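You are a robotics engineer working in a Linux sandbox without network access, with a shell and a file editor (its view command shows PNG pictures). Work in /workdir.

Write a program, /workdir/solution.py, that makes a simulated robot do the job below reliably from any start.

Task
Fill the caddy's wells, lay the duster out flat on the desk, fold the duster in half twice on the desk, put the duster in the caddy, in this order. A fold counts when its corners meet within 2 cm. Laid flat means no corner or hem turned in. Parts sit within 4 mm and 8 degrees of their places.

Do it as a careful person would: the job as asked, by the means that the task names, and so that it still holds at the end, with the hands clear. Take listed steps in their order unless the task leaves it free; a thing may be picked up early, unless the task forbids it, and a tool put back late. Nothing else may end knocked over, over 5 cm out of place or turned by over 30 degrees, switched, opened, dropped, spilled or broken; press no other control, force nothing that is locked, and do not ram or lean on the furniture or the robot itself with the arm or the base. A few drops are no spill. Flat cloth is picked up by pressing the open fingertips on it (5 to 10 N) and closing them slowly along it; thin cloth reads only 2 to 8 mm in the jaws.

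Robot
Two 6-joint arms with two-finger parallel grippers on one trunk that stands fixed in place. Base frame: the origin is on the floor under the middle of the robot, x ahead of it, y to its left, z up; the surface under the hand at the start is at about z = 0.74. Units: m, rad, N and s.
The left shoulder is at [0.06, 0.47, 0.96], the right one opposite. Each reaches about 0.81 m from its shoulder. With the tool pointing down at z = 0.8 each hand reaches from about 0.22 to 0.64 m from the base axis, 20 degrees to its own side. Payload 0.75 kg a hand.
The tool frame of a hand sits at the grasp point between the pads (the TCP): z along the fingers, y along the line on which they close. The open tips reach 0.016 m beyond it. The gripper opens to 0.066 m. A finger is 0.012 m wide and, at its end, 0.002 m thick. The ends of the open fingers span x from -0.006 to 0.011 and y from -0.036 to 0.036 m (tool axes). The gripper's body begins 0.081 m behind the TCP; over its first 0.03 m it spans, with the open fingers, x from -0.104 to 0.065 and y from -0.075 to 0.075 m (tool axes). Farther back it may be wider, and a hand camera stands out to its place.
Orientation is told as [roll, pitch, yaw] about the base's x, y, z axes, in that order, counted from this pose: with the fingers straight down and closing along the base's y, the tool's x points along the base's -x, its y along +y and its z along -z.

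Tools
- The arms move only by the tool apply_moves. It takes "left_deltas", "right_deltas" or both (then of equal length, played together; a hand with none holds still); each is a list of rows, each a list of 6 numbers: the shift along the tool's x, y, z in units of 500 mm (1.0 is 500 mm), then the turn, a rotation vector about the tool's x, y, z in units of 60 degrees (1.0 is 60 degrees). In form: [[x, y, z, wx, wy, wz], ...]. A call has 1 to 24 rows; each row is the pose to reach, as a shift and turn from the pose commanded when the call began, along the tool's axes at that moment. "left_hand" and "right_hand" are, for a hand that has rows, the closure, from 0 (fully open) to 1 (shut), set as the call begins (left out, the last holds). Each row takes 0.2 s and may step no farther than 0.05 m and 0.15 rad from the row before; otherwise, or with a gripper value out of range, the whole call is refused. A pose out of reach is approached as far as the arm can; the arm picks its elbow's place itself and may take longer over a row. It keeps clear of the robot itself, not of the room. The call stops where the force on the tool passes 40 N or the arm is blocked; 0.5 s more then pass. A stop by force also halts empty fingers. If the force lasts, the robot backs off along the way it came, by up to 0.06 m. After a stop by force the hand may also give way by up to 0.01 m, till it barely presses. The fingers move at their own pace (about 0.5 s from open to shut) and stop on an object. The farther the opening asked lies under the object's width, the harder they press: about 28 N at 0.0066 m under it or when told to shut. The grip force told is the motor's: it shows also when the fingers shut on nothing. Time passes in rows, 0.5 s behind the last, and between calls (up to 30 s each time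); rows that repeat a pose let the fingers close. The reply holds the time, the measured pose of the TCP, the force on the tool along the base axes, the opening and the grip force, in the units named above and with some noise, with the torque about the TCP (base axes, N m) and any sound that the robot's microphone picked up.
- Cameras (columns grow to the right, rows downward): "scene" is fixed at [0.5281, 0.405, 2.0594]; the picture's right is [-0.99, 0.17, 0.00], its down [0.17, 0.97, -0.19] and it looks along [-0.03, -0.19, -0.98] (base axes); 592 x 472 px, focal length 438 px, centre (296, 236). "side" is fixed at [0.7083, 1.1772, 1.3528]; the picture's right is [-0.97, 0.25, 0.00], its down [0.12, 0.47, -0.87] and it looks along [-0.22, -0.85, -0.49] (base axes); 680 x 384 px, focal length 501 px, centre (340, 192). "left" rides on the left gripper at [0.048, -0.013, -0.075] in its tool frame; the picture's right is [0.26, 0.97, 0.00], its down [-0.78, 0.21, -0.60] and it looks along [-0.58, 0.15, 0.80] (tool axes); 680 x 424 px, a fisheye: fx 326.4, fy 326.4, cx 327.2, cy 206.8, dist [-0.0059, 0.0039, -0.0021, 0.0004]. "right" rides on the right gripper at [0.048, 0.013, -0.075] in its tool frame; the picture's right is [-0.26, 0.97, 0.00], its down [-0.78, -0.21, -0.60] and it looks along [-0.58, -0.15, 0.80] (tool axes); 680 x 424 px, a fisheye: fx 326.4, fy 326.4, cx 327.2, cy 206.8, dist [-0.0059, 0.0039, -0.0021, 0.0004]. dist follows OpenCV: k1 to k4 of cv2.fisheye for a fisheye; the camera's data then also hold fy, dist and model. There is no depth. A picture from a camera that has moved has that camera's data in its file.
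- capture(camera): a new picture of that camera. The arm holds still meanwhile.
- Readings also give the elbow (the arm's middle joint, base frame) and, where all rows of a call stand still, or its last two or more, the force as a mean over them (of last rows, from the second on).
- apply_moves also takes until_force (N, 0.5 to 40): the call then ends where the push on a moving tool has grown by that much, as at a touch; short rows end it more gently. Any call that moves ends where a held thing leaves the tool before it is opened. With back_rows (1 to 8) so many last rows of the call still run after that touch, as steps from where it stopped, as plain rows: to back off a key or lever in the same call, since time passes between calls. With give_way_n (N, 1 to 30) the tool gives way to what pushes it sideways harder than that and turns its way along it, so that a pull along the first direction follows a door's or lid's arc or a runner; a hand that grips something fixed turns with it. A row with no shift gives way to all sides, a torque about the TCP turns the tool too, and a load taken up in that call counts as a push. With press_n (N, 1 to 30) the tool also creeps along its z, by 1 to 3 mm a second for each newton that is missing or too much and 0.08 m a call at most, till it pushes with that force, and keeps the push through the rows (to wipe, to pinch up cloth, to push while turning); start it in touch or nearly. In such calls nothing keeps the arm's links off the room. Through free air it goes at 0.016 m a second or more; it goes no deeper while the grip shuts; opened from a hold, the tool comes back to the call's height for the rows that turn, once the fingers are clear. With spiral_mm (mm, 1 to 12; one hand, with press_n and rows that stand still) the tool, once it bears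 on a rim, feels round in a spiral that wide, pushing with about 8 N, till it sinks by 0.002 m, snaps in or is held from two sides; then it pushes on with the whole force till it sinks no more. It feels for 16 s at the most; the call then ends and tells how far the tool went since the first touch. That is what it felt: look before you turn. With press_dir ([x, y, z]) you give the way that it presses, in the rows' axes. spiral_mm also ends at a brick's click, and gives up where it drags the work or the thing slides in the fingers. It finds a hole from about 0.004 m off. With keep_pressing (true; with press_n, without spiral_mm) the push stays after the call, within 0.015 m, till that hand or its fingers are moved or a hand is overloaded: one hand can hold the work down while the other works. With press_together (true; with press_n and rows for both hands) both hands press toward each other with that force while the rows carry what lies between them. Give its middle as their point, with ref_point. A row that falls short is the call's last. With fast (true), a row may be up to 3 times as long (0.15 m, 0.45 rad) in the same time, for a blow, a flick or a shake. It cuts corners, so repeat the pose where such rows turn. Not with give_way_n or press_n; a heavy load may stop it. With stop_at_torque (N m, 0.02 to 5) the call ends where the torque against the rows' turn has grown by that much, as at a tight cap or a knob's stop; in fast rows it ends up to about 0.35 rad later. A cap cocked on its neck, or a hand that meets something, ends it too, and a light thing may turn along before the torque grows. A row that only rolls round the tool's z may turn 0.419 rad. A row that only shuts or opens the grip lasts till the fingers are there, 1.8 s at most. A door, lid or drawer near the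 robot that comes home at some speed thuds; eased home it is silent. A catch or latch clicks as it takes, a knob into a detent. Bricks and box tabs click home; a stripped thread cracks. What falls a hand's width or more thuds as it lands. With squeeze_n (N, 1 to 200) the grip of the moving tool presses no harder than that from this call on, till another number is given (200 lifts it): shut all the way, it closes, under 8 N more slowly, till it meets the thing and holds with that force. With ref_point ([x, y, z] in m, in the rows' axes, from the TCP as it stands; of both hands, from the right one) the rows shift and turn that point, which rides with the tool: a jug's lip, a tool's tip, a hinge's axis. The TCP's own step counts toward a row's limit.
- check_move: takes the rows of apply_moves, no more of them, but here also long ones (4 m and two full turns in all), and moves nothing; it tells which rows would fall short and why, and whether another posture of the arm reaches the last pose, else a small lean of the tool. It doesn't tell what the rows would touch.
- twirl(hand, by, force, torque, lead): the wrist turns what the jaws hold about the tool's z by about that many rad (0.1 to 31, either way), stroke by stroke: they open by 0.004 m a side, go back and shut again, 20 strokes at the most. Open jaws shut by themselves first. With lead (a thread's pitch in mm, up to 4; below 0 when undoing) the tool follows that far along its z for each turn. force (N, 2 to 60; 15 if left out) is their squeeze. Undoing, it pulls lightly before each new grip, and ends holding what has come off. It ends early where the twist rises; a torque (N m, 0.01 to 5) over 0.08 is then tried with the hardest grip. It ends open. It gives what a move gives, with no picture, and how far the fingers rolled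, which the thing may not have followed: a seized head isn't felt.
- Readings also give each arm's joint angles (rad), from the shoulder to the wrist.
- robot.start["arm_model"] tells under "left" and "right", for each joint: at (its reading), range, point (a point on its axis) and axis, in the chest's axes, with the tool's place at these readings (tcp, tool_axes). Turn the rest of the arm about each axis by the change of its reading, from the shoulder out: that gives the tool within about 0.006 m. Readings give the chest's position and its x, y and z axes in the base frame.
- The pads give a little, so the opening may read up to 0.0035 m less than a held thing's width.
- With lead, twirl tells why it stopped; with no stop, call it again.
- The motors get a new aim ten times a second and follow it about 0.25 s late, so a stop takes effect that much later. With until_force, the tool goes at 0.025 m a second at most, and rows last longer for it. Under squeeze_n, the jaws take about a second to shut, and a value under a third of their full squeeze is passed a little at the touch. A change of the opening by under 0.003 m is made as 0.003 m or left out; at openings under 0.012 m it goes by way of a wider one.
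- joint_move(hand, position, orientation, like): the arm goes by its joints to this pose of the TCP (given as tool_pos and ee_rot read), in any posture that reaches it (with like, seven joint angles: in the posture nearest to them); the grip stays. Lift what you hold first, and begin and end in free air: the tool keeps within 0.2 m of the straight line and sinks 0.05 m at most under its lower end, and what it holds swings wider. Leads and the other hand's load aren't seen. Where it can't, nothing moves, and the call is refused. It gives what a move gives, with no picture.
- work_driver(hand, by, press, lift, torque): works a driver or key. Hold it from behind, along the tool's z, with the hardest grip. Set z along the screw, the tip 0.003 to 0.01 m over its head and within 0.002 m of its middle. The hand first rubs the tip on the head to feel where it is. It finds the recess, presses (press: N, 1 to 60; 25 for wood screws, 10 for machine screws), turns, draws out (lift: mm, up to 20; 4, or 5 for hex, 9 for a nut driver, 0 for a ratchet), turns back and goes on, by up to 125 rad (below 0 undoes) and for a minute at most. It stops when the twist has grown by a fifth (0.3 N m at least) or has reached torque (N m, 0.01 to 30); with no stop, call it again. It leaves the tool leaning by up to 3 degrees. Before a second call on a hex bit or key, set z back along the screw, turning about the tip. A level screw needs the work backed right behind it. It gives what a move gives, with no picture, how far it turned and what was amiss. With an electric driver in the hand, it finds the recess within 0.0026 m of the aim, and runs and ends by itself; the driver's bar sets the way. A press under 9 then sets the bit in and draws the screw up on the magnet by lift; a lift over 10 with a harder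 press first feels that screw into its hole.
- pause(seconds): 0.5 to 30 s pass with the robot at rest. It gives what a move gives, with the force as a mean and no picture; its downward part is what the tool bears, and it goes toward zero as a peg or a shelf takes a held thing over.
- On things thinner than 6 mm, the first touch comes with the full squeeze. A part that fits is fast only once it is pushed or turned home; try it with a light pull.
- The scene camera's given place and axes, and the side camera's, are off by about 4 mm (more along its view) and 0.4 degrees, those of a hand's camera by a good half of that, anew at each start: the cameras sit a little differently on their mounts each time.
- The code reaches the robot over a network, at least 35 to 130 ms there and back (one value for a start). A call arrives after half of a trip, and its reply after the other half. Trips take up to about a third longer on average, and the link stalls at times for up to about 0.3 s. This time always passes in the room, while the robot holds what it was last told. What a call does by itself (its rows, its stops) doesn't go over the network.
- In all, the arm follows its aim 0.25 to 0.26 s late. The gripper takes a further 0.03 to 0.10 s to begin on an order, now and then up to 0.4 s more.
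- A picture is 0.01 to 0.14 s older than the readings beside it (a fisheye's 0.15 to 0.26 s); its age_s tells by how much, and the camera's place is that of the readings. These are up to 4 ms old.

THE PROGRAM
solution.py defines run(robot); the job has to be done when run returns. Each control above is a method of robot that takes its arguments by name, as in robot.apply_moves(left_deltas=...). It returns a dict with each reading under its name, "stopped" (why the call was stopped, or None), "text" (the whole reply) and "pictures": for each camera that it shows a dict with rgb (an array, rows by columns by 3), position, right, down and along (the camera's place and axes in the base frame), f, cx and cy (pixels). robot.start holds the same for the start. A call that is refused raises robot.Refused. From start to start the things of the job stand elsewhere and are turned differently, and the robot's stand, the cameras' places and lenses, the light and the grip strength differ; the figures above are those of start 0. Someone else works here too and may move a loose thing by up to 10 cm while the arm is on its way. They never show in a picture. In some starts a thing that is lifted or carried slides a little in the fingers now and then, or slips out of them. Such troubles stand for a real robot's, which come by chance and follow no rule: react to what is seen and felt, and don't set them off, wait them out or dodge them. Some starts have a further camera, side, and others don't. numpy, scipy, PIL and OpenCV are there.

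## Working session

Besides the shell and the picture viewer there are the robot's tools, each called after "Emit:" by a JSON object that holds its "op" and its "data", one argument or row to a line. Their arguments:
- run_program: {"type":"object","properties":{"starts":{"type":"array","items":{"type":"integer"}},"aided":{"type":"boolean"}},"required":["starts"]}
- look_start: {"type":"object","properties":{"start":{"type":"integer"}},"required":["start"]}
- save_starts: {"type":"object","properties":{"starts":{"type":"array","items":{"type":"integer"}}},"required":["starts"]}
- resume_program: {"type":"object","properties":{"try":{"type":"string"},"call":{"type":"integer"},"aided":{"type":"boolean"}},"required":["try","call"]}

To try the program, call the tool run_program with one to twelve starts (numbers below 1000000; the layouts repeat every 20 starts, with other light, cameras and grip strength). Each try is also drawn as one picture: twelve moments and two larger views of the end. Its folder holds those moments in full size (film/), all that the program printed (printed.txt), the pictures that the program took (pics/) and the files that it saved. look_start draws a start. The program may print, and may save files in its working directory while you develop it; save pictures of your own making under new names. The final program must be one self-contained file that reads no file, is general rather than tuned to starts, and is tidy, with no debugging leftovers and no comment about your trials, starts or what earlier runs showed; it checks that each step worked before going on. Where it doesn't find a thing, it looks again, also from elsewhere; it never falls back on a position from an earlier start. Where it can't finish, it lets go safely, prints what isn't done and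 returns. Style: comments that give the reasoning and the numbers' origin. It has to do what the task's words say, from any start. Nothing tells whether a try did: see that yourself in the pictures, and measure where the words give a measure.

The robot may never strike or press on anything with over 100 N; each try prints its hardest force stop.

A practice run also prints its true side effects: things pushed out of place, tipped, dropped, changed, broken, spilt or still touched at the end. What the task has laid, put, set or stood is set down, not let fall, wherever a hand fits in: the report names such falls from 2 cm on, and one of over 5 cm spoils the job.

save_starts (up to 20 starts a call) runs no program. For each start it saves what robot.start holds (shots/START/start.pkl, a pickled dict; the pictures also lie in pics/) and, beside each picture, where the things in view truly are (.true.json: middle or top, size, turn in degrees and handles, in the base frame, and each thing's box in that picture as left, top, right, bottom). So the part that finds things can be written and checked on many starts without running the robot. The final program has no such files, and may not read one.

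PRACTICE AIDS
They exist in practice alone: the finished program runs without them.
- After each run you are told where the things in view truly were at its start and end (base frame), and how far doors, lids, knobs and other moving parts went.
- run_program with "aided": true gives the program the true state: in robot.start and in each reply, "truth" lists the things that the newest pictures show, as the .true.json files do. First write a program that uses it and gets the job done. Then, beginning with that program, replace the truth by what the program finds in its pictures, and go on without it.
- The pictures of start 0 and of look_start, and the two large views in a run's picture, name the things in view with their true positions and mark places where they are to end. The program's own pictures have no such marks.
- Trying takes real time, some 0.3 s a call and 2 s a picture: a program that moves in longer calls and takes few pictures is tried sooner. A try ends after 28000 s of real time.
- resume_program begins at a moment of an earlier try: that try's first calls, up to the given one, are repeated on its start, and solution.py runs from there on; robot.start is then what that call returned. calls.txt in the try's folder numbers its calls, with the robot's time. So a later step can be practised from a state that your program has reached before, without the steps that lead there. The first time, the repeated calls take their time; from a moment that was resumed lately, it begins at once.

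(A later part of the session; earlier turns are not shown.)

```bash
cd /workdir; cat src/20_arms.py; cat dev/exp19.py dev/logger.py dev/whole.py
```

```text
# ---------------------------------------------------------------------------------------------
# The arms. The links' lengths and the joints' ranges are those of robot.start["arm_model"].
# ---------------------------------------------------------------------------------------------
UPPER_ARM, UPPER_ARM_KINK, FOREARM, HAND_LENGTH = 0.3059, 0.1965, 0.3, 0.2
JOINT_LOW = np.array([-3.0, -1.75, 0.33, -2.95, -1.75, -2.95])   # the elbow stays a little bent
JOINT_HIGH = np.array([3.0, 1.17, 3.0, 2.95, 2.1, 2.95])
FULL_OPENING = 0.066
TIP_LENGTH = 0.016                          # from the TCP to the fingers' ends


class Arm:
    """One arm. Its joint angles are counted as the right arm's; the left one is its mirror."""

    def __init__(self, name):
        self.name = name
        self.side = 1 if name == "left" else -1
        self.signs = np.array([-self.side, 1, 1, -self.side, 1, -self.side])
        self.shoulder = np.array([0.06, 0.47 * self.side, 0.96])
        self.offsets = np.zeros(6)          # true minus read angles, found by the Survey
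        self.aim = None                     # the pose that was last commanded
        self.aim_joints = None
        self.drift = np.zeros((2, 6))       # what lag() lacks, for falling and rising angles

    def note(self, reply):
        angles = np.array(reply[self.name + "_joint angles"])
        self.joints = angles[[0, 1, 3, 4, 5, 6]] * self.signs
        axes = Rotation.from_euler("xyz", reply[self.name + "_ee_rot"]).as_matrix() @ DOWN_AXES
        self.read = pose(reply[self.name + "_tool_pos"], axes)
        self.width = reply[self.name + "_width"]
        self.grips = reply[self.name + "_grip_force"] > 5 and self.width > 0.0008
        self.force = np.array(reply[self.name + "_force"])

    def links(self, joints):
        """The elbow's place, the wrist's place and the tool's pose."""
        base = about_z(joints[0])
        forearm = base @ about_y(joints[1] + joints[2])
        axes = forearm @ about_z(joints[3]) @ about_y(joints[4]) @ about_z(joints[5])
        elbow = self.shoulder + UPPER_ARM * (base @ about_y(joints[1] + UPPER_ARM_KINK))[:, 2]
        wrist = elbow + FOREARM * forearm[:, 2]
        return elbow, wrist, pose(wrist + HAND_LENGTH * axes[:, 2], axes)

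    def forward(self, joints):
        return self.links(joints)[2]

    def solve(self, target):
        """The true joint angles for a tool pose (elbow up, wrist bent down), or None."""
        reach = target[:3, 3] - HAND_LENGTH * target[:3, 2] - self.shoulder
        cosine = (reach @ reach - UPPER_ARM ** 2 - FOREARM ** 2) / (2 * UPPER_ARM * FOREARM)
        if abs(cosine) > 1:
            return None
        bend = np.arccos(cosine)
        rise = np.arctan2(norm(reach[:2]), reach[2]) - np.arctan2(
            FOREARM * np.sin(bend), UPPER_ARM + FOREARM * cosine)
        wrist = (about_z(heading(reach)) @ about_y(rise + bend)).T @ target[:3, :3]
        joints = np.array([heading(reach), rise - UPPER_ARM_KINK, bend + UPPER_ARM_KINK,
                           heading(wrist[:, 2]), np.arccos(np.clip(wrist[2, 2], -1, 1)),
                           np.arctan2(wrist[2, 1], -wrist[2, 0])])
        read = joints - self.offsets
        return joints if np.all((read > JOINT_LOW) & (read < JOINT_HIGH)) else None

    def reaches(self, *targets):
        """Whether the arm can go through these poses with a spare bend in elbow and wrist."""
        last = None
        for target in targets:
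            joints = self.solve(target)
            if joints is None or joints[2] < 0.48 or joints[4] < 0.3:
                return False
            if last is not None and np.abs(joints - last)[[3, 5]].max() > 2.2:
                return False                # the wrist would have to pass its end stop
            last = joints
        return True

    def over(self, target, z):
        """That pose raised to z, and drawn in if the arm is too short for it there (or None)."""
        inward = np.r_[unit((self.shoulder - target[:3, 3])[:2]), 0]
        raised = (shifted(target, UP * max(z - target[2, 3], 0) + inward * draw)
                  for draw in np.arange(0, 0.15, 0.01))
        return next((where for where in raised if self.reaches(where)), None)

    def arc(self, a, b, step=0.03):
        """The poses from a (left out) to b when all joints turn evenly; all are in reach."""
        first, last = self.solve(a), self.solve(b)
        if first is None or last is None:
            return line(a, b, step)
        count = max(len(line(a, b, step)), int(np.abs(last - first).max() / 0.13) + 1)
        return [self.forward(joints) for joints in np.linspace(first, last, count + 1)[1:]]

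    def correction(self, joints, offsets):
        """What turns a pose that is read at these angles into the true one."""
        return self.forward(joints + offsets) @ inverse(self.forward(joints))

    @property
    def pose(self):
        return self.correction(self.joints, self.offsets) @ self.read

    def lag(self, joints, way):
        """How far each joint rests from its command after turning this way (+1 or -1).

        Measured in free air: the shoulder sags and sticks the more, the farther the wrist is out.
        """
        out = norm((self.links(joints)[1] - self.shoulder)[:2])
        falling = np.array([0.002, 0.004 + 0.085 * out, 0.013, 0.002, 0.006, 0.006])
        rising = np.array([-0.002, -0.017 + 0.05 * out, -0.0045, -0.002, -0.002, -0.006])
        return np.where(way > 0, rising + self.drift[1], falling + self.drift[0])

    def commands(self, path, dead=0.0008):
        """Joint commands, a row for each true pose, that lead each joint by its friction."""
        at = self.solve(self.pose)
        at = self.joints if at is None else at - self.offsets
        command, rows = self.aim_joints, []
        self.ways = np.zeros(6)
        for target in path:
            if target is not None:
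                joints = self.solve(target)
                if joints is None:
                    raise Trouble(f"the {self.name} arm can't reach {target[:3, 3].round(2)}")
                joints = joints - self.offsets
                moves = np.abs(joints - at) > dead
                self.ways = np.where(moves, np.sign(joints - at), self.ways)
                command = np.where(moves, joints - self.lag(joints, joints - at), command)
                at = np.where(moves, joints, at)
            rows.append(command)
        self.goal_joints = at
        return rows

    def learn(self):
        """After a move in free air, take up part of what each joint has missed its goal by."""
        at = self.solve(self.pose)
        if at is not None:
            miss = np.clip(at - self.offsets - self.goal_joints, -0.008, 0.008)
            for row, way in enumerate((-1, 1)):
                self.drift[row] += np.where(self.ways == way, 0.75 * miss, 0)
            self.drift = np.clip(self.drift, -0.02, 0.02)


class Body:
    """Moves the arms to true poses."""

    def __init__(self, robot):
        self.robot = robot
        self.left, self.right = Arm("left"), Arm("right")
        self.arms = (self.left, self.right)
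        for arm in self.arms:
            arm.note(robot.start)
            arm.aim, arm.aim_joints = arm.read, arm.joints

    def note(self, reply):
        """Take in the readings. Tells why the call was stopped or fell short, if it did."""
        for arm in self.arms:
            arm.note(reply)
        return reply["stopped"] or ("out of reach" if "hand out of reach" in reply["text"] else None)

    def swing(self, arm, target):
        """Go by the joints, through free air. This also makes the commanded pose known anew."""
        commanded, arm.aim_joints = arm.aim_joints, arm.joints
        joints = arm.commands([target], dead=-1)[0]
        aim = arm.forward(joints)
        angles = Rotation.from_matrix(aim[:3, :3] @ DOWN_AXES).as_euler("xyz")
        try:
            stopped = self.note(self.robot.joint_move(
                hand=arm.name, position=aim[:3, 3].tolist(), orientation=angles.tolist(),
                like=np.insert(joints * arm.signs, 2, 0.0).tolist()))
        except self.robot.Refused:
            arm.aim_joints = commanded
            return self.follow({arm: arm.arc(arm.pose, target)})
        arm.aim, arm.aim_joints = (arm.read, arm.joints) if stopped else (aim, joints)
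        return stopped

    def follow(self, paths, openings=None, rest=0, free=False, **options):
        """Lead the hands through true poses, one a row (None: stay). Tells why it was stopped."""
        length = max(map(len, paths.values())) + rest
        stopped = self.play({arm: arm.commands(path + [None] * (length - len(path)))
                             for arm, path in paths.items()}, openings, **options)
        if free and not stopped:
            for arm in paths:
                arm.learn()
        return stopped

    def press(self, depths):
        """Lower the commands of hands that rest on something, so that they bear on it harder."""
        aims = {arm: arm.solve(shifted(arm.aim, -UP * depth)) for arm, depth in depths.items()}
        return self.play({arm: [arm.aim_joints if aim is None else aim] * 2
                          for arm, aim in aims.items()})

    def play(self, commands, openings=None, **options):
        """Send rows of joint commands."""
        joints = {arm: [arm.aim_joints] + rows for arm, rows in commands.items()}
        rows = {arm: [] for arm in commands}
        for k in range(max(map(len, commands.values()))):
            # A row may step 0.05 m and 0.15 rad; longer steps are split, for both hands alike.
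            for parts in itertools.count(1):
                pieces = {arm: np.linspace(q[k], q[k + 1], parts + 1) for arm, q in joints.items()}
                steps = [gap(arm.forward(a), arm.forward(b))
                         for arm, piece in pieces.items() for a, b in zip(piece, piece[1:])]
                if np.all(np.array(steps) < [0.048, 0.145]):
                    break
            for arm, piece in pieces.items():
                rows[arm] += list(piece[1:])
        for first in range(0, len(rows[arm]), 24):
            call, aims = dict(options), {}
            for arm in commands:
                aims[arm] = [arm.forward(q) for q in rows[arm][first:first + 24]]
                steps = [inverse(arm.aim) @ aim for aim in aims[arm]]
                call[arm.name + "_deltas"] = [
                    np.r_[s[:3, 3] / 0.5, turn_vector(s[:3, :3]) / (np.pi / 3)].tolist()
                    for s in steps]
                if first == 0 and openings and arm in openings:
                    call[arm.name + "_hand"] = float(np.clip(1 - openings[arm] / FULL_OPENING, 0, 1))
            stopped = self.note(self.robot.apply_moves(**call))
            for arm in commands:
                if stopped:                 # the robot then commands the pose that it reads
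                    arm.aim, arm.aim_joints = arm.read, arm.joints
                else:
                    arm.aim, arm.aim_joints = aims[arm][-1], rows[arm][first:first + 24][-1]
            if stopped:
                return stopped
        return None

    def go(self, targets, step=0.03, **options):
        """Move the hands in straight lines, arriving together."""
        count = max(len(line(arm.pose, target, step)) for arm, target in targets.items())
        return self.follow({arm: line(arm.pose, target, count=count)
                            for arm, target in targets.items()}, **options)

    def settle(self, targets, within=0.001, tries=3, **options):
        """Move in free air, and correct the move until the hands are there."""
        for _ in range(tries):
            stopped = self.go(targets, rest=1, free=True, **options)
            misses = [gap(arm.pose, target) for arm, target in targets.items()]
            if stopped or all(d < within and a < 0.006 + 4 * within for d, a in misses):
                break
        return stopped

    def sink(self, arm, target, by=0.012):
        """Come down to a pose from above. Each joint then turns the same way as the last time, and
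        as it will farther down, so that its friction is the same and what learn() took up holds."""
        above = shifted(target, UP * by)
        return self.go({arm: above}) or self.follow({arm: line(above, target, by / 3)}, rest=1, free=True)

    def grip(self, openings, rows=1, **options):
        return self.follow({arm: [None] * rows for arm in openings}, openings, **options)


import hashlib
def variant_of(table, salt=0):
    return table[int(hashlib.md5(np.asarray(LOG.start['pictures']['scene']['rgb']).tobytes() + bytes([salt])).hexdigest(), 16) % len(table)]
def inspect(w, arm):
    k = K(); p = k.mean(0); inward = unit(np.array(LOG.T['duster']['centre'][:2]) - p[:2])
    for eye, yaw in (((-0.01, 0.0, 0.19), 0.0),):
        v = w.gaze(arm, p + eye, p + [*(0.028 * inward), 0], yaw)
        if arm.reaches(v) and clearance(hand_points(0.066), [v], w.obstacles() + [DESK]) > 0.02:
            w.body.grip({arm: FULL_OPENING}); w.travel(arm, v); LOG.capture(camera=arm.name); w.note('P%d' % (len(LOG.log) - 1))
def widest():
    k = K()[:, :2]; return round(1000 * norm(k[:, None] - k).max())
class Job(Job):
    var = 'A'
    def see_folded(self, layers):
        if layers == 2: return super().see_folded(2)
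        r = Folder.see_folded(self, 4); self.note('<%d>' % widest() + ('' if r is not None else 'BAD')); return r
    def plan_stow(self, corners):
        steps = super().plan_stow(corners)
        if steps and self.var == 'C':
            pinch, keys = steps; (tray,), (way,) = tray_lines(self.survey.caddy[None]); end = (pinch.inner - corners.mean(0)) @ self.spine; yaw = keys[-1][3]
            high = [keys[0], keys[0] + [*(-0.02 * way), 0.07, 0, 0, 0], keys[0] + [*(-0.05 * way), 0.16, 0, 0, 0]] + [
                [*(tray + along * way), height, yaw, *leaning(way, pinch.roll)] for along, height in ((-0.12, 0.2), (-0.04, 0.2), (-0.035, 0.15), (0.0, 0.11), (end, 0.045), (end, 0.014))]
            ways = self.cloth_ways({pinch.arm: high}, {pinch.arm: pinch.hand(0)}, 0.02)
            if ways and clearance(hand_points(0.035), ways[pinch.arm], self.obstacles()) > 0.006: return pinch, high
            self.var = 'B'
        return steps
def run(robot):
    global SPINE_BITE
    t0 = time.time(); w = Job(robot); w.attempt(w.calibrate, 2); w.attempt(w.fill_wells, 3)
    def cycle():
        global SPINE_BITE
        if w.creased:
            w.see_duster(2)
            if w.cloth.area < 0.7 * DUSTER_SIDE ** 2: w.shake_out()
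        pinches = w.spread(w.plan_first_fold); w.creased = True
        if w.fold_once(*pinches) and w.second_fold():
            w.see_duster(4); c = w.rectangle_seen(0.03)
            if c is not None: w.by_spine(c)
            w.note(w.pairs(), w.sides(), 'VAR 0'); inspect(w, w.left); w.tell('F2 ok')
            w.var = variant_of('ABCD', n); SPINE_BITE = 0.045 if w.var == 'A' else 0.035
            w.spine = {'A': w.spine, 'B': -w.spine, 'C': -w.spine, 'D': -left_of(w.spine)}[w.var]
            ok = w.bring_to_tray() and w.lies_stowed(); w.note('SV', w.var, ok, '<%d>' % widest())
            if ok: inspect(w, w.right)
    for n in range(6):
        w.attempt(cycle, 1)
        if w.notes: w.tell('--')
        if time.time() - t0 > 2500: break
    w.attempt(w.put_caddy_back, 2)
import pickle, time, traceback
np.set_printoptions(precision=3, suppress=True, linewidth=200)
class Logged:
    def __init__(s, r):
        s.r = r; s.start = dict(r.start)
        if 'left_tool_pos' not in s.start: s.start = dict(r.pause(seconds=0.5))
        if 'left' not in s.start.get('pictures', {}):
            caps = [r.capture(camera=c) for c in ('left', 'right', 'scene')]
            s.start['pictures'] = {k: v for c in caps for k, v in c['pictures'].items()}; s.start['pictures']['side'] = None
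            s.start['truth'] = [t for c in caps for t in c.get('truth', [])]
        r = type('R', (), dict(start=s.start, Refused=r.Refused)); s.Refused = r.Refused; s.log = [('start', None, r.start)]; s.T = {}; s.t = 0
        s.see(r.start); s.start_truth = dict(s.T)
    def see(s, o):
        s.t = o.get('t', s.t)
        for t in o.get('truth', []): s.T[t['name'] + ('_top' if 'top' in t else '')] = t
    def __getattr__(s, n):
        def f(**k):
            try: o = getattr(s.r, n)(**k)
            except s.r.Refused as e:
                s.log.append((n, k, {'refused': str(e)})); print('  [call %d refused: %s]' % (len(s.log) - 1, e)); raise
            s.log.append((n, k, o)); s.see(o)
            if o.get('stopped') and 'held thing' not in o['stopped']: print('  [call %d stopped: %s]' % (len(s.log) - 1, o['stopped'][8:70]))
            return o
        return f
def logged(fn):
    def run(robot):
        global LOG
        LOG = Logged(robot); t0 = time.time()
        try: fn(LOG)
        except Exception: print(''.join(traceback.format_exc().splitlines(True)[-1:]), [(f.name, f.lineno) for f in traceback.extract_tb(__import__('sys').exc_info()[2])][1:])
        finally:
            pickle.dump(LOG.log, open('log.pkl', 'wb')); pass
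    return run
def say(*a): print('%3d %5.0fs' % (len(LOG.log) - 1, LOG.t), *a)
def mm(*vs): return ' '.join('(%s)' % ','.join('%d' % round(x * 1000) for x in v) for v in vs)
def K(): return np.array(LOG.T['duster']['own_corners'])
def cad(T=None): t = (T or LOG.T)['caddy']; return np.array([*t['centre'][:2], np.radians(t['yaw'])])
def dd(v): return '(%d,%d,%d)' % (v[0] * 1000, v[1] * 1000, np.degrees(wrap(v[2])))
class Job(Job):
    notes = []; cams = (); I = [0, 1, 2, 3]
    def note(self, *a): self.notes.append(' '.join(map(str, a)))
    def tell(self, *a): say(*a, *self.notes); self.notes.clear()
    def calibrate(self): super().calibrate()
    def see_held(self, *a):
        r = super().see_held(*a); self.looks = getattr(self, 'looks', 0) + 1
        if r is None: self.note('unseen')
        return r
    def move_thing(self, thing, plan, to_well):
        self.looks = 0; super().move_thing(thing, plan, to_well); t = LOG.T[thing.name]
        self.note('%s%s%d/%d' % (thing.name[:3], '' if to_well else '>desk', np.degrees(np.arccos(-plan[1][2, 2])), self.looks) + ('' if thing.in_well or not to_well else ' NOT@%d ' % len(LOG.log) + mm(carry(inverse(on_desk(cad())), t['centre']) - [*WELLS[thing.name][0], .005 + thing.size[2] / 2]) + ' tilt %d' % t['tilt']))
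    def hunt(self, thing): self.note('HUNT', thing.name[:3]); return super().hunt(thing)
    def slide_caddy(self, goal, *a):
        self.note('[caddy' + dd(goal - self.survey.caddy)); ok = super().slide_caddy(goal, *a); self.note(dd(goal - self.survey.caddy) + ']'); return ok
    def stroke(self, goal): self.note('s'); super().stroke(goal)
    def fill_wells(self):
        try: super().fill_wells()
        finally: self.tell('FILL')
    def take(self, *ps):
        ok = super().take(*ps); self.note(('' if ok else 'MISS@%d ' % len(LOG.log)) + '/'.join('%.0f' % (p.arm.width * 1000) for p in ps)); return ok
    def look_closely(self, *a, **k):
        r = super().look_closely(*a, **k)
        if r is None: self.note('blind@%d' % len(LOG.log))
        return r
    def give_up(self, arms): self.note('GIVEUP@%d' % len(LOG.log), [round(a.width * 1000, 1) for a in arms]); super().give_up(arms)
    def pull_corner(self, h): self.note('drag' if h < .1 else 'TOSS'); return super().pull_corner(h)
    def slide(self, goal, n): self.note('slide' + mm(goal - self.cloth.middle)); return super().slide(goal, n)
    def lift_and_lay(self, *a): self.note('far' if a[2] else 'near'); super().lift_and_lay(*a); self.note('I' if self.turn_over else 'O')
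    def spread_more(self): self.note('|%.2f' % LOG.T['duster']['lies_open'] + ('a%.3f' % (self.cloth.area / DUSTER_SIDE ** 2) if LOG.T['duster']['lies_open'] > .97 else '')); super().spread_more()
    def spread(self, plan):
        try: r = super().spread(plan); self.note('|%.2f a%.3f' % (LOG.T['duster']['lies_open'], self.cloth.area / DUSTER_SIDE ** 2)); return r
        finally: self.tell('FLAT')
    def sides(self):
        c = self.rectangle_seen(.03); return None if c is None else mm(sides_of(c))
    def snap(self):
        if 'side' in LOG.start['pictures']: LOG.capture(camera='side')
    def find_corner(self, arm, guess, reach):
        r = super().find_corner(arm, guess, reach)
        if r is not None and reach < .02: self.note('c' + mm(r - K()[self.I[3 if arm is self.right else 0], :2]))
        return r
    def fold_once(self, *a):
        k = K(); n = [norm(k[:, :2] - x).argmin() for x in self.rectangle_seen()]; self.I = [n[2], n[3], n[0], n[1]]   # L1 L2 L3 L4
        return super().fold_once(*a)
    def pairs(self):
        k = K()[self.I, :2]; s = self.spine if self.spine is not None else np.array([0, -1.]); r = (k - k.mean(0)) @ np.array([left_of(s), s]).T
        return 'max %d ' % round(1000 * norm(k[:, None] - k).max()) + mm(*r)
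    def see_folded(self, layers):
        r = super().see_folded(layers); k = K()[self.I]; self.snap()
        if layers == 4 and r is not None: self.by_spine(r)
        text = ['F%d' % (layers // 2), 'ok' if r is not None else 'BAD', mm((k[1] - k[0])[:2], (k[2] - k[3])[:2]) if layers == 2 else self.pairs(), self.sides()]
        if self.notes[-1:] and self.notes[-1].startswith('slide') and r is not None and layers == 2: self.note(text[2])
        else: self.tell(*text)
        return r
    def swivel(self, *a): self.note('swivel'); return super().swivel(*a)
    def stow(self, *a):
        ok = super().stow(*a); self.see_duster(4)
        self.note('STOW', ok, self.lies_in_tray(), mm(carry(inverse(on_desk(cad())), LOG.T['duster']['centre'])[:2] - TRAY_MIDDLE), 'top %d' % (LOG.T['duster']['top_z'] * 1000 - 740)); return ok
    def attempt(self, step, times):
        def told():
            try: step()
            except Exception as e:
                self.tell('EXC', repr(e), [] if isinstance(e, Trouble) else [(f.name, f.lineno) for f in traceback.extract_tb(e.__traceback__)][1:]); raise
        return super().attempt(told, times)
    def put_caddy_back(self):
        try: super().put_caddy_back()
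        finally: self.overview(); self.tell('END', dd(cad() - cad(LOG.start_truth)), self.pairs())
```

```bash
cd /workdir; diff dev/src_030/78_fold.py src/78_fold.py | head -220; diff dev/src_030/70_pinch.py src/70_pinch.py | head -80; cat dev/t_stow3.py
```

```text
5,6c5,9
< SPINE_BITE = 0.04
< DRAW_HEIGHT = 0.075
---
> END_BITE = 0.026                            # still takes both layers where one ends 13 mm short
> SPINE_BITE = 0.045                          # reaches the inner layers, which lie 20 mm inside the spine
> FROM_CORNER = 0.04                          # a pinch this near the corners leads them, and can't slip off
> FOLD_LEAN = 0.3
> STAGGER = 0.0085                            # the first fold's top half is laid so far to the left
19a23
>     creased = False                         # whether an earlier attempt has begun to fold it
24,25c28,29
<         keys = {arm: [key_of(arm.pose) + [*(way * (back * np.sin(angle) + 0.01)), up, 0, 0, 0]
<                       for back, up in ((0.04, 0.03), (0.06, 0.08))] for arm in arms}
---
>         keys = {arm: [key_of(arm.pose) * [1, 1, 1, 1, part, part] + [*(way * (0.04 * np.sin(angle) + 0.01)), up, 0, 0, 0]
>                       for up, part in ((0.03, 1), (0.08, 0.5))] for arm in arms}
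31,34c35,38
<         along = unit(corners[3] - corners[0])
<         pinches = [self.plan_pinch(arm, [(0, Pinch.at_edge(
<             corners[k] - 0.018 * arm.side * along, -left_of(along), BITE, 1, marks_at(corners)[k]))], -arm.side * along)[1]
<                    for arm, k in ((self.right, 0), (self.left, 3))]
---
>         along, pinches = unit(corners[3] - corners[0]), []
>         for arm, k in ((self.right, 0), (self.left, 3)):
>             way = Pinch.at_edge(corners[k] - 0.018 * arm.side * along, -left_of(along), BITE, 1, marks_at(corners)[k])
>             pinches.append(self.plan_beside(arm, [(0, way)], corners[k], corners[3 - k])[1])
50,51c54,55
<         The second fold's outer layer has a longer way round, and ends 20 mm behind the inner one.
<         Laying the top half 9 mm to the right shares that gap out between both ends.
---
>         The second fold's outer layer has a longer way round, and ends 21 mm behind the inner one.
>         Laying the top half a little to the left shares that gap out between both ends.
56c60
<         corners = {arm: np.array([self.near_x + 0.005, self.flat_y + arm.side * DUSTER_SIDE / 2]) for arm in arms}
---
>         corners = {arm: np.array([self.near_x + 0.035, self.flat_y + arm.side * DUSTER_SIDE / 2]) for arm in arms}
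59c63
<             return {arm: [[*(corners[arm] + [out, -0.019 * arm.side - 0.009 * part]), height, -arm.side * np.pi / 2,
---
>             return {arm: [[*(corners[arm] + [out, STAGGER * part - 0.019 * arm.side]), height, -arm.side * np.pi / 2,
66d69
<         self.hung = [arm.width for arm in arms]
69,70c72,73
<         for reach, marks in ((0.045, [(0.07, 0.08, 0.7)]), (0.015, [(BITE + 0.018, 0.05, 1), (BITE - 0.007, 0.022, 1),
<                                                                     (BITE - 0.007, 0.012, 1)])):
---
>         for reach, marks in ((0.045, [(0.07, 0.08, 0.7)]), (0.015, [(BITE + 0.018, 0.05, 1), (BITE - 0.011, 0.022, 1),
>                                                                     (BITE - 0.011, 0.012, 1)])):
79c82
<         """The left hand, which alone reaches both ends, takes the left one by its middle.
---
>         """The left hand takes the right end near the corners that are to meet the left ones.
81,84c84,88
<         arm, way, edge = self.left, unit(corners[1] - corners[2]), (corners[2] + corners[3]) / 2
<         marks = marks_at(corners)
<         end = edge + way * (((corners[0] + corners[1]) / 2 - edge) @ way - BITE + 0.0025)
<         _, pinch = self.plan_pinch(arm, [(0, Pinch.at_edge(edge, way, BITE, 2, marks[2]))], left_of(way))
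---
>         arm, marks = self.left, marks_at(corners)
>         edge, goal = (corners[k] + FROM_CORNER * unit(corners[k ^ 1] - corners[k]) for k in (0, 3))
>         way, ahead = unit(goal - edge), unit(edge - corners[0])
>         end = goal - way * (END_BITE - 0.0125) + 0.0035 * ahead
>         _, pinch = self.plan_pinch(arm, [(0, Pinch.at_edge(edge, left_of(ahead), END_BITE, 2, marks[0]))], ahead)
91,92c95,96
<             + [[*(end - to_go * way), height, pinch.yaw, *leaning(way, lean)] for to_go, height, lean in (
<                 (0.07, 0.099, 0.42), (0.025, 0.059, 0.7), (0, 0.031, 0.7), (0, 0.019, 0.7), (-0.036, 0.049, 0.7))])
---
>             + [[*(end - to_go * way), height, pinch.yaw, *leaning(way, part * FOLD_LEAN)] for to_go, height, part in (
>                 (0.07, 0.099, 0.6), (0.025, 0.059, 1), (0, 0.031, 1), (0, 0.019, 1), (-0.036, 0.049, 1))])
95c99
<             return pinch, keys[:-1], marks[1]
---
>             return pinch, keys[:-1], marks[3]
99,100c103,104
<         """Tells whether the left half was laid over the right one."""
<         arm, way = pinch.arm, pinch.inward
---
>         """Tells whether one half was laid over the other."""
>         arm, way = pinch.arm, unit(keys[-1, :2] - keys[0, :2])
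105,107c109,110
<             shift = pinch.shift + (0 if seen is None else way * ((seen - pinch.shift) @ way))
<             if self.lead({arm: keys[4:] + [*shift, 0, 0, 0, 0]}, 0.015):
<                 self.slip_out([arm], way, 0.7)
---
>             if self.lead({arm: keys[4:] + [*(pinch.shift if seen is None else seen), 0, 0, 0, 0]}, 0.015):
>                 self.slip_out([arm], way, FOLD_LEAN)
157c160
<                     (-0.17, DRAW_HEIGHT), (-0.06, DRAW_HEIGHT), (end - 0.015, min(DRAW_HEIGHT, 0.075)), (end, 0.045), (end, 0.014))]
---
>                     (-0.17, 0.075), (end - 0.015, 0.075), (end, 0.045), (end, 0.014))]
159c162
<             if ways and abs(wrap(heading(-ways[arm][-1][:3, 0]) - yaw)) < 0.15:
---
>             if ways and abs(wrap(heading(-ways[arm][-1][:3, 0]) - yaw)) < 0.2:
183c186
<                 np.abs(sides_of(corners) - [half, half * 4 / layers] * 2) < (0.014 if layers == 2 else 0.018)):
---
>                 np.abs(sides_of(corners) - [half, half * 4 / layers] * 2) < (0.018 if layers == 2 else 0.025)):
188,190c191,194
<         """If the duster lies badly for it, it is first slid to the nearest place that has 1.5 cm
<         to spare. Tells whether the fold was made."""
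<         for _ in range(5):
---
>         """The duster is first slid to where the left hand reaches both ends with ease. Tells
>         whether the fold was made."""
>         place = np.array([self.near_x + 0.035 + DUSTER_SIDE / 4, 0.23])
>         for _ in range(6):
194c198
<             steps = self.plan_second_fold(corners)
---
>             steps = self.plan_second_fold(corners) if norm(self.cloth.middle - place) < 0.045 else None
196,199c200
<                 shifts = (shift + 0.015 * unit(shift) for shift in sorted(lattice((-0.12, -0.12), (0.12, 0.12), 0.03), key=norm)[1:]
<                           if self.plan_second_fold(corners + shift))
<                 shift = next((shift for shift in shifts if self.plan_second_fold(corners + shift)), None)
<                 if shift is None or not self.slide(self.cloth.middle + shift, 2):
---
>                 if not self.slide(place, 2):
207c208,209
<         for _ in range(7):
---
>         run_up = RUN_UP
>         for _ in range(10):
215,217c217,218
<             goal = tray - RUN_UP * way
<             askew, off = self.spine @ way < np.cos(0.25), norm(corners.mean(0) - goal)
<             if askew and self.swivel(corners, goal, way):
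---
>             askew = self.spine @ way < np.cos(0.25)
>             if askew and self.swivel(corners, tray - run_up * way, way):
219,223c220,227
<             steps = not askew and off < 0.035 and self.plan_stow(corners)
<             if steps:
<                 if self.stow(*steps):
<                     return True
<             elif not self.slide(goal if not askew else np.array([0.4, 0.1]), 4):
---
>             if not askew and norm(tray - run_up * way - corners.mean(0)) < 0.03:
>                 steps = self.plan_stow(corners)
>                 if steps:
>                     if self.stow(*steps):
>                         return True
>                     continue
>                 run_up += 0.03              # the hand has no room so near the caddy
>             if not self.slide(np.array([0.42, 0.1]) if askew else tray - run_up * way, 4):
227,230c231,234
<     def fold_and_stow(self):
<         """Tells whether the duster has got into the tray, neatly folded."""
<         return (self.fold_once(*self.spread(self.plan_first_fold)) and self.second_fold() and self.bring_to_tray()
<                 and self.see_folded(4) is not None and self.lies_in_tray())
---
>     def lies_stowed(self):
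>         """Whether the duster is in the tray, and no larger than its neat pile can look there."""
>         self.see_duster(4)
>         return self.lies_in_tray() and max(cv2.minAreaRect(self.cloth.points.astype(np.float32))[1]) < 0.195
233,235c237
<         for _ in range(6):
<             if self.fold_and_stow():
<                 return
---
>         if self.creased:
237,239c239,246
<             if self.cloth.area < 0.7 * DUSTER_SIDE ** 2:
<                 self.shake_out()
<         raise Trouble("the duster couldn't be folded and stowed neatly")
---
>             self.shake_out() if self.cloth.area < 0.7 * DUSTER_SIDE ** 2 else self.spread_more()
>             self.creased = False
>         pinches = self.spread(self.plan_first_fold)
>         self.creased = True
>         if not (self.fold_once(*pinches) and self.second_fold()):
>             raise Trouble("the duster's corners don't meet")
>         if not (self.bring_to_tray() and self.lies_stowed()):
>             raise Trouble("the duster doesn't lie neatly in the tray")
6a7
> LEANS = sorted(np.arange(-0.5, 0.76, 0.05), key=abs)    # beyond these the hand's body meets the desk
53,54c54,62
<     def in_reach(self):
<         return self.arm.reaches(self.hand(0) @ HOVER, self.hand(0.02), self.hand(0), self.hand(-0.025))
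---
>     def view(self):
>         """The hand's pose for a look at the mark. Its camera sees nothing that lies behind it."""
>         ahead = toward(self.yaw)
>         return shifted(self.hand(0) @ HOVER, np.r_[ahead * min((self.mark - self.middle) @ ahead, 0), 0])
> 
>     def in_reach(self, spare=0.0):
>         out = np.r_[spare * unit(self.middle - self.arm.shoulder[:2]), 0]
>         return self.arm.reaches(*(shifted(hand, out) for hand in (
>             self.view(), self.hand(0.02), self.hand(0), self.hand(-0.025))))
60c68
<     def plan_pinch(self, arm, ways, ahead=None):
---
>     def plan_pinch(self, arm, ways, ahead=None, solids=()):
63c71
<         best, solids = (np.inf, None), self.obstacles()
---
>         best, solids = (np.inf, None), self.obstacles() + list(solids)
68c76
<             for lean in np.arange(0, 0.76, 0.05):
---
>             for lean in LEANS:
70,73c78,81
<                 if pinch.in_reach():
<                     hands = [pinch.hand(0) @ HOVER, pinch.hand(0.02), pinch.hand(0)]
<                     room = clearance(hand_points(pinch.opening), hands, solids)
<                     cost = extra + lean + 0.1 * arm.solve(hands[2])[5] ** 2 + max(0.025 - room, 0) * 40
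---
>                 if pinch.in_reach() and pinch.in_reach(0.006):
>                     hands = [pinch.view(), pinch.hand(0.02), pinch.hand(0)]
>                     room = min(clearance(hand_points(opening), hands, solids) for opening in (pinch.opening, 0.01))
>                     cost = extra + abs(lean) + 0.1 * arm.solve(hands[2])[5] ** 2 + max(0.025 - room, 0) * 40
80c88,95
<     def plan_corner(self, arm, tip, ahead=None, best_way=None):
---
>     def plan_beside(self, arm, ways, mine, other):
>         """When the other hand takes a corner too, this one faces it, and stays on its own side of
>         the middle between the two."""
>         ahead = unit(other - mine)
>         beyond = Solid(on_desk([*((mine + other + ahead) / 2), heading(ahead)]), (1, 1, 1))
>         return self.plan_pinch(arm, ways, ahead, [beyond])
> 
>     def plan_corner(self, arm, tip, partner=None, best_way=None):
88c103
<         return self.plan_pinch(arm, ways, ahead)
---
>         return self.plan_pinch(arm, ways) if partner is None else self.plan_beside(arm, ways, tip.xy, partner.xy)
100c115
<             self.travel(pinch.arm, pinch.hand(0) @ HOVER)
---
>             self.travel(pinch.arm, pinch.view(), len(pinches) == 1)
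109,111c124,126
<             for _ in range(4):
<                 pinch.lean += 0 if pinch.in_reach() else 0.04
<             if not pinch.in_reach():
---
>             pinch.lean = next((pinch.lean + more for more in LEANS[:9]
>                                if pinch.by(pinch.arm, pinch.yaw, pinch.lean + more).in_reach()), None)
>             if pinch.lean is None:
122a138
>         self.put_down = lambda: self.give_up(soft)
146c162
<             track[1:, 3] = np.clip(track[1:, 3], out[1:] - 2.6, out[1:] + 2.6)
---
>             track[1:, 3] = np.clip(track[1:, 3], out[1:] - 2.7, out[1:] + 2.7)
import sys,glob,pickle,re,os,numpy as np
np.set_printoptions(precision=0,suppress=True,linewidth=250)
for run in sorted(sum((glob.glob('/workdir/runs/%s*'%a) for a in sys.argv[1:]),[])):
    lines=open(run+'/printed.txt').read().splitlines(); log=None
    for j,l in enumerate(lines):
        if 'STOW True' not in l or re.search('SV [BCD]',l): continue
        log=log or pickle.load(open(run+'/log.pkl','rb')); end=int(l.split()[0])
        c=max(i for i in range(end) if log[i][1] and log[i][1].get('squeeze_n')==60); T={}; out=[]; order=None
        while log[c-1][1].get('squeeze_n')==60: c-=1
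        for i,(n,k,o) in enumerate(log[:c+8]):
            for t in o.get('truth',[]): T[t['name']+('_top' if 'top' in t else '')]=t
            if i>=c-6 and n=='apply_moves':
                K=np.array(T['duster']['own_corners']); m=np.array(T['duster']['centre'][:2])
                if order is None:
                    order=np.argsort(K[:,2]); r=np.array(o['right_tool_pos'][:2]); s=(r-m)/np.linalg.norm(r-m); A=np.array([[-s[1],s[0]],s]).T
                K=K[order]; d=(K[3,:2]-K[:3,:2].mean(0))@A*1000; out.append(('C' if i==c else 'O' if k.get('right_hand') is not None else '')+'%d,%d'%tuple(d.round()))
        print(os.path.basename(run)[1:3]+run[-3:],*out,'w%.0f'%(log[c][2]['right_width']*1000),'f%.0f'%log[c-1][2]['right_force'][2])
```

```bash
cd /workdir; cat src/45_outline.py src/50_worker.py
```

```text
# ---------------------------------------------------------------------------------------------
# The duster's outline
# ---------------------------------------------------------------------------------------------
DUSTER_SIDE = 0.313                         # measured on the cloth lying flat
LAYER = 0.0045                              # how much each layer adds to a pile of it


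def left_of(direction):
    return np.array([-direction[1], direction[0]])


def cloth_map(shot, plan, z):
    """Seen from above: 1 on cloth, -1 beside it, 0 where the picture doesn't tell.

    From above, nothing else has patches as yellow as 0.45, though the cloth's ridges may be as
    pale as 0.33; a pixel that is half desk has about 0.24. A hand's flat view pales it to 0.26.
    """
    if shot.arm:
        cloth = np.clip((shot.yellow - 0.19) / 0.07, -1, 1)
    else:
        core = cv2.dilate((shot.yellow > 0.45).astype(np.uint8), disc(4))
        cloth = np.clip((shot.yellow * core - 0.24) / 0.1, -1, 1)
    return plan.view(shot, np.where(shot.hidden, 0, cloth).astype(np.float32), z)


class Tip:
    """A place where the outline juts out, as it does at a corner of the cloth."""

    def __init__(self, outline, index):
        self.index, self.xy = index, outline.points[index]
        near, far = (outline.points[(index + np.array([k, -k])) % len(outline.points)] - self.xy
                     for k in (12, 26))     # the outline has a point every 2 mm
        self.inward = unit(unit(near).sum(0))
        self.angle, wide = (np.arccos(unit(arms[0]) @ unit(arms[1])) for arms in (near, far))
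        around = outline.inside & (norm(outline.plan.xy - self.xy) < 0.05)
        shade = outline.light[around]
        # A free corner is square, near its tip and farther in, and no pleat shades it.
        self.flaw = (abs(self.angle - np.pi / 2) + abs(wide - np.pi / 2)
                     + (3 * shade.std() / shade.mean() if len(shade) > 20 else 1))


class Outline:
    """The duster as the scene camera shows it."""

    def __init__(self, shot, z=DESK_Z + LAYER):
        self.shot, self.z = shot, z
        self.plan = Plan((0.1, -0.75), (1.0, 0.95), 0.002)
        mask = (cloth_map(shot, self.plan, z) > 0).astype(np.uint8)
        mask = cv2.morphologyEx(mask, cv2.MORPH_CLOSE, disc(3))     # over gleams on its ridges
        patches = blobs(mask, 0.005 / self.plan.cell ** 2)
        self.found = bool(patches)
        if not patches:
            return
        mask = patches[0].astype(np.uint8)
        border = max(cv2.findContours(mask, cv2.RETR_EXTERNAL, cv2.CHAIN_APPROX_NONE)[0], key=len)
        self.inside = cv2.erode(mask, disc(3)) > 0
        self.light = self.plan.view(shot, shot.light, z)
        self.middle, self.area = self.plan.xy[mask > 0].mean(0), mask.sum() * self.plan.cell ** 2
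        points = self.plan.place(border[:, 0])
        points = sum(np.roll(points, k, 0) for k in (-1, 0, 1)) / 3
        if cv2.contourArea(points.astype(np.float32), True) < 0:
            points = points[::-1]           # anticlockwise: the cloth lies to the left
        points = np.vstack([points, points[:1]])
        way = np.r_[0, np.cumsum(norm(np.diff(points, axis=0)))]
        self.points = np.c_[tuple(np.interp(np.arange(0, way[-1], 0.002), way, c) for c in points.T)]
        back, ahead = (unit(np.roll(self.points, k, 0) - self.points) for k in (10, -10))
        bend = np.pi - np.arctan2(ahead[:, 0] * back[:, 1] - ahead[:, 1] * back[:, 0],
                                  (ahead * back).sum(1)) % (2 * np.pi)
        most = np.max([np.roll(bend, k) for k in range(-10, 11)], axis=0)
        peaks = np.flatnonzero((bend == most) & (bend > 0.8))
        self.tips = [Tip(self, k) for k in peaks[np.diff(peaks, prepend=-99) > 10]]

    def bulge(self, a, b):
        """How far the outline from one tip on to another swerves outward and inward."""
        count = (b.index - a.index) % len(self.points)
        across = (np.roll(self.points, -a.index, 0)[:count + 1] - a.xy) @ left_of(unit(b.xy - a.xy))
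        return -across.min(), across.max()

    def quadrangle(self):
        """The corners (anticlockwise) of four lines fitted to the outline, and for each how far
        the cloth falls short of it."""
        corners = cv2.boxPoints(cv2.minAreaRect(self.points.astype(np.float32)))
        corners = corners[np.argsort([heading(corner - self.middle) for corner in corners])]
        for _ in range(2):
            lines = []
            for a, b in zip(corners, np.roll(corners, -1, 0)):
                along = (self.points - a) @ (b - a) / norm(b - a) ** 2
                across = (self.points - a) @ left_of(unit(b - a))
                side = self.points[(np.abs(along - 0.5) < 0.4) & (np.abs(across) < 0.035)]
                if len(side) < 15:
                    return None, None
                fit = cv2.fitLine(side.astype(np.float32), cv2.DIST_HUBER, 0.002, 0.01, 0.01).ravel()
                lines.append(np.r_[left_of(fit), left_of(fit) @ fit[2:]])
            corners = np.array([np.linalg.lstsq(pair[:, :2], pair[:, 2], rcond=None)[0]
                                for pair in np.stack([np.roll(lines, 1, 0), lines], 1)])
        return corners, norm(self.points[:, None] - corners).min(0)

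    def drawn(self, plan):
        return cloth_map(self.shot, plan, self.z)


def shift_seen(shot, desk, drawn, z, place, guess, reach):
    """How far off a hand's picture shows the piece of a drawn outline around a place, or None if
    it shows nothing like it within reach of the guess."""
    cells, spare = 35, int(reach / 0.001)
    here, there = (Plan(middle - half * 0.001, middle + (half + 0.5) * 0.001, 0.001)
                   for middle, half in ((place, cells), (place + guess, cells + spare)))
    pattern = np.float32(drawn(here) * disc(cells))
    seen = cloth_map(shot, there, z) * (desk_margin(desk, there.xy) > 0)    # wood is yellow too
    told = cv2.matchTemplate(np.abs(seen), np.abs(pattern), cv2.TM_CCORR)
    match = cv2.matchTemplate(seen, pattern, cv2.TM_CCORR) / np.maximum(told, 0.25 * pattern.size)
    shifts = there.xy[cells:-cells, cells:-cells] - place
    # Along a straight hem all shifts fit alike; the one nearest to the guess is taken.
    best = np.unravel_index((match - 0.024 * (norm(shifts - guess) / reach) ** 2).argmax(), match.shape)
    return shifts[best] if match[best] > 0.72 else None


# ---------------------------------------------------------------------------------------------
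# Getting about and looking
# ---------------------------------------------------------------------------------------------
CLEAR_Z = 0.93                              # empty fingers pass over the tallest thing (0.86) here


class Worker:
    def __init__(self, robot):
        self.body = Body(robot)
        self.survey = Survey(self.body)
        self.left, self.right = self.body.arms
        self.things = the_things()
        self.cloth = None                   # the duster's outline, as last seen
        self.home = None                    # where the caddy was found
        self.put_down = None                # how to be safely rid of what was last gripped

    def well(self, thing):
        """The pose that a thing has in its well."""
        return on_desk(self.survey.caddy) @ pose([*WELLS[thing.name][0], CADDY_FLOOR])

    def others(self, but=None):
        """The things whose places are known; those in wells go with the caddy."""
        for thing in self.things:
            if thing.in_well and thing is not but:
                thing.pose = self.well(thing)
        return [thing for thing in self.things if thing is not but and thing.pose is not None]

    def obstacles(self, but=None):
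        return self.others(but) + [STAND] + [
            Solid(on_desk(self.survey.caddy) @ pose([*middle, 0]), (*size, CADDY_SIZE[2])) for middle, size in CADDY_PARTS]

    def rise(self, arm, z=CLEAR_Z):
        """Go straight up. If the robot is in its own way, go by the joints, and end upright."""
        target = arm.over(arm.pose, z)
        if arm.pose[2, 3] < z - 0.015 and (target is None or self.body.go({arm: target}, step=0.04)):
            place = arm.pose[:3, 3]
            targets = [arm.over(pose(place, tool_axes(yaw)), z)
                       for yaw in (heading(-arm.pose[:3, 0]), heading(place - arm.shoulder))]
            for target in targets:
                if target is not None and arm.pose[2, 3] < z - 0.03:
                    self.body.swing(arm, target)

    def travel(self, arm, target, alone=True):
        """Take an empty hand to a pose, over everything on the desk."""
        if alone:
            self.park(self.left if arm is self.right else self.right)
        over = arm.over(target, CLEAR_Z)
        self.rise(arm)
        self.body.swing(arm, target if over is None else over)
        self.body.go({arm: target}, rest=1)

    def park(self, *arms):
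        """Fold the arms over the stand, where they hide nothing from the scene camera."""
        for arm in arms:
            home = pose([0.13, 0.23 * arm.side, 1.08], tool_axes(-2.2 * arm.side))
            if gap(arm.pose, home)[0] > 0.05:
                self.rise(arm, 1.0)
                self.body.swing(arm, home)

    def gaze(self, arm, eye, target, yaw):
        """The tool pose that has its camera at eye and shows target just above the fingers."""
        axes = tool_axes(yaw)
        free_view = axes @ unit(np.array([-0.3, 0.08 * arm.side, 0.95]))
        sight = unit(np.asarray(target) - eye)
        axes = turn(unit(np.cross(free_view, sight)) * np.arccos(free_view @ sight)) @ axes
        return pose(eye - axes @ self.survey.mounts[arm][:3, 3], axes)

    def look(self, arm, target, back, height, yaw, reach=12, with_caddy=False):
        """Take a picture of a point with a hand's camera, from so far back toward the shoulder
        (more, if the arm needs it) and so high over it. Yaw counts from the arm's own heading."""
        out = heading(np.asarray(target) - arm.shoulder)
        for more in np.arange(0, 0.7, 0.02):
            eye = target + np.r_[-(back + more) * toward(out), height]
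            view = self.gaze(arm, eye, target, out + yaw)
            if arm.reaches(view):
                break
        self.travel(arm, view)
        shot = self.survey.shoot(arm)
        shot.hide(self.others())
        shot.fitted = self.survey.fit(shot, reach, with_caddy)
        return shot

    def see_caddy(self, arm, doubt):
        """Take a hand's picture and fit the caddy to it, which may be off by about doubt."""
        shot = self.survey.shoot(arm)
        shot.hide(self.others())
        self.survey.loosen(doubt)
        shot.fitted = self.survey.fit(shot, 12, least=0.7)
        if not shot.fitted:
            self.survey.loosen(0.005)
            shot.fitted = any(self.survey.fit(shot, reach, least=least)
                              for reach, least in ((30, 0.7), (12, 0.42), (30, 0.42)))
        return shot

    def overview(self):
        """With the arms out of the way, see where the caddy and the duster are now."""
        self.park(self.left, self.right)
        shot = self.survey.shoot()
        shot.hide([thing for thing in self.others() if thing.in_well])
        for doubt, reach in ((0.003, 6), (0.02, 12)):
            self.survey.loosen(doubt)
            if self.survey.fit(shot, reach, least=0.7):
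                break
        else:
            self.find_caddy()
        shot.hide([])
        self.cloth = Outline(shot)
        return shot

    def find_caddy(self):
        """Find the caddy anew, with nothing taken for granted about its place."""
        self.park(self.left, self.right)
        for _ in range(3):
            if self.survey.find_caddy(self.survey.shoot()):
                return
        raise Trouble("the caddy isn't to be seen")

    def calibrate(self):
        """Show the caddy and the desk's edges to each hand from postures that differ in all joints."""
        self.park(self.left, self.right)
        self.survey.find_desk(self.survey.shoot())
        self.find_caddy()
        views = {self.right: ((0.12, 0.36, 0.0), (0.05, 0.3, 1.0), (0.28, 0.27, -0.2), (0.05, 0.3, -1.0)),
                 self.left: ((0.25, 0.38, 0.0), (0.3, 0.27, -0.5), (0.2, 0.3, 0.7))}
        for arm, looks in views.items():
            fitted = 0
            for back, height, yaw in looks:
                middle = np.r_[self.survey.caddy[:2], DESK_Z + CADDY_SIZE[2]]
                fitted += self.look(arm, middle, back, height, yaw, 20 if fitted else 45, True).fitted
            if fitted < 2:
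                raise Trouble(f"the {arm.name} hand's camera doesn't make out the caddy")
            if arm is self.left:            # its own part of the desk, too
                corner = carry(on_desk(self.survey.desk), DESK_CORNERS[3] + [0.15, -0.15, 0])
                self.look(arm, np.maximum(corner, [0.4, 0.45, 0]), 0.0, 0.36, 1.4, 20)
            self.park(arm)
        self.home = self.survey.caddy
```

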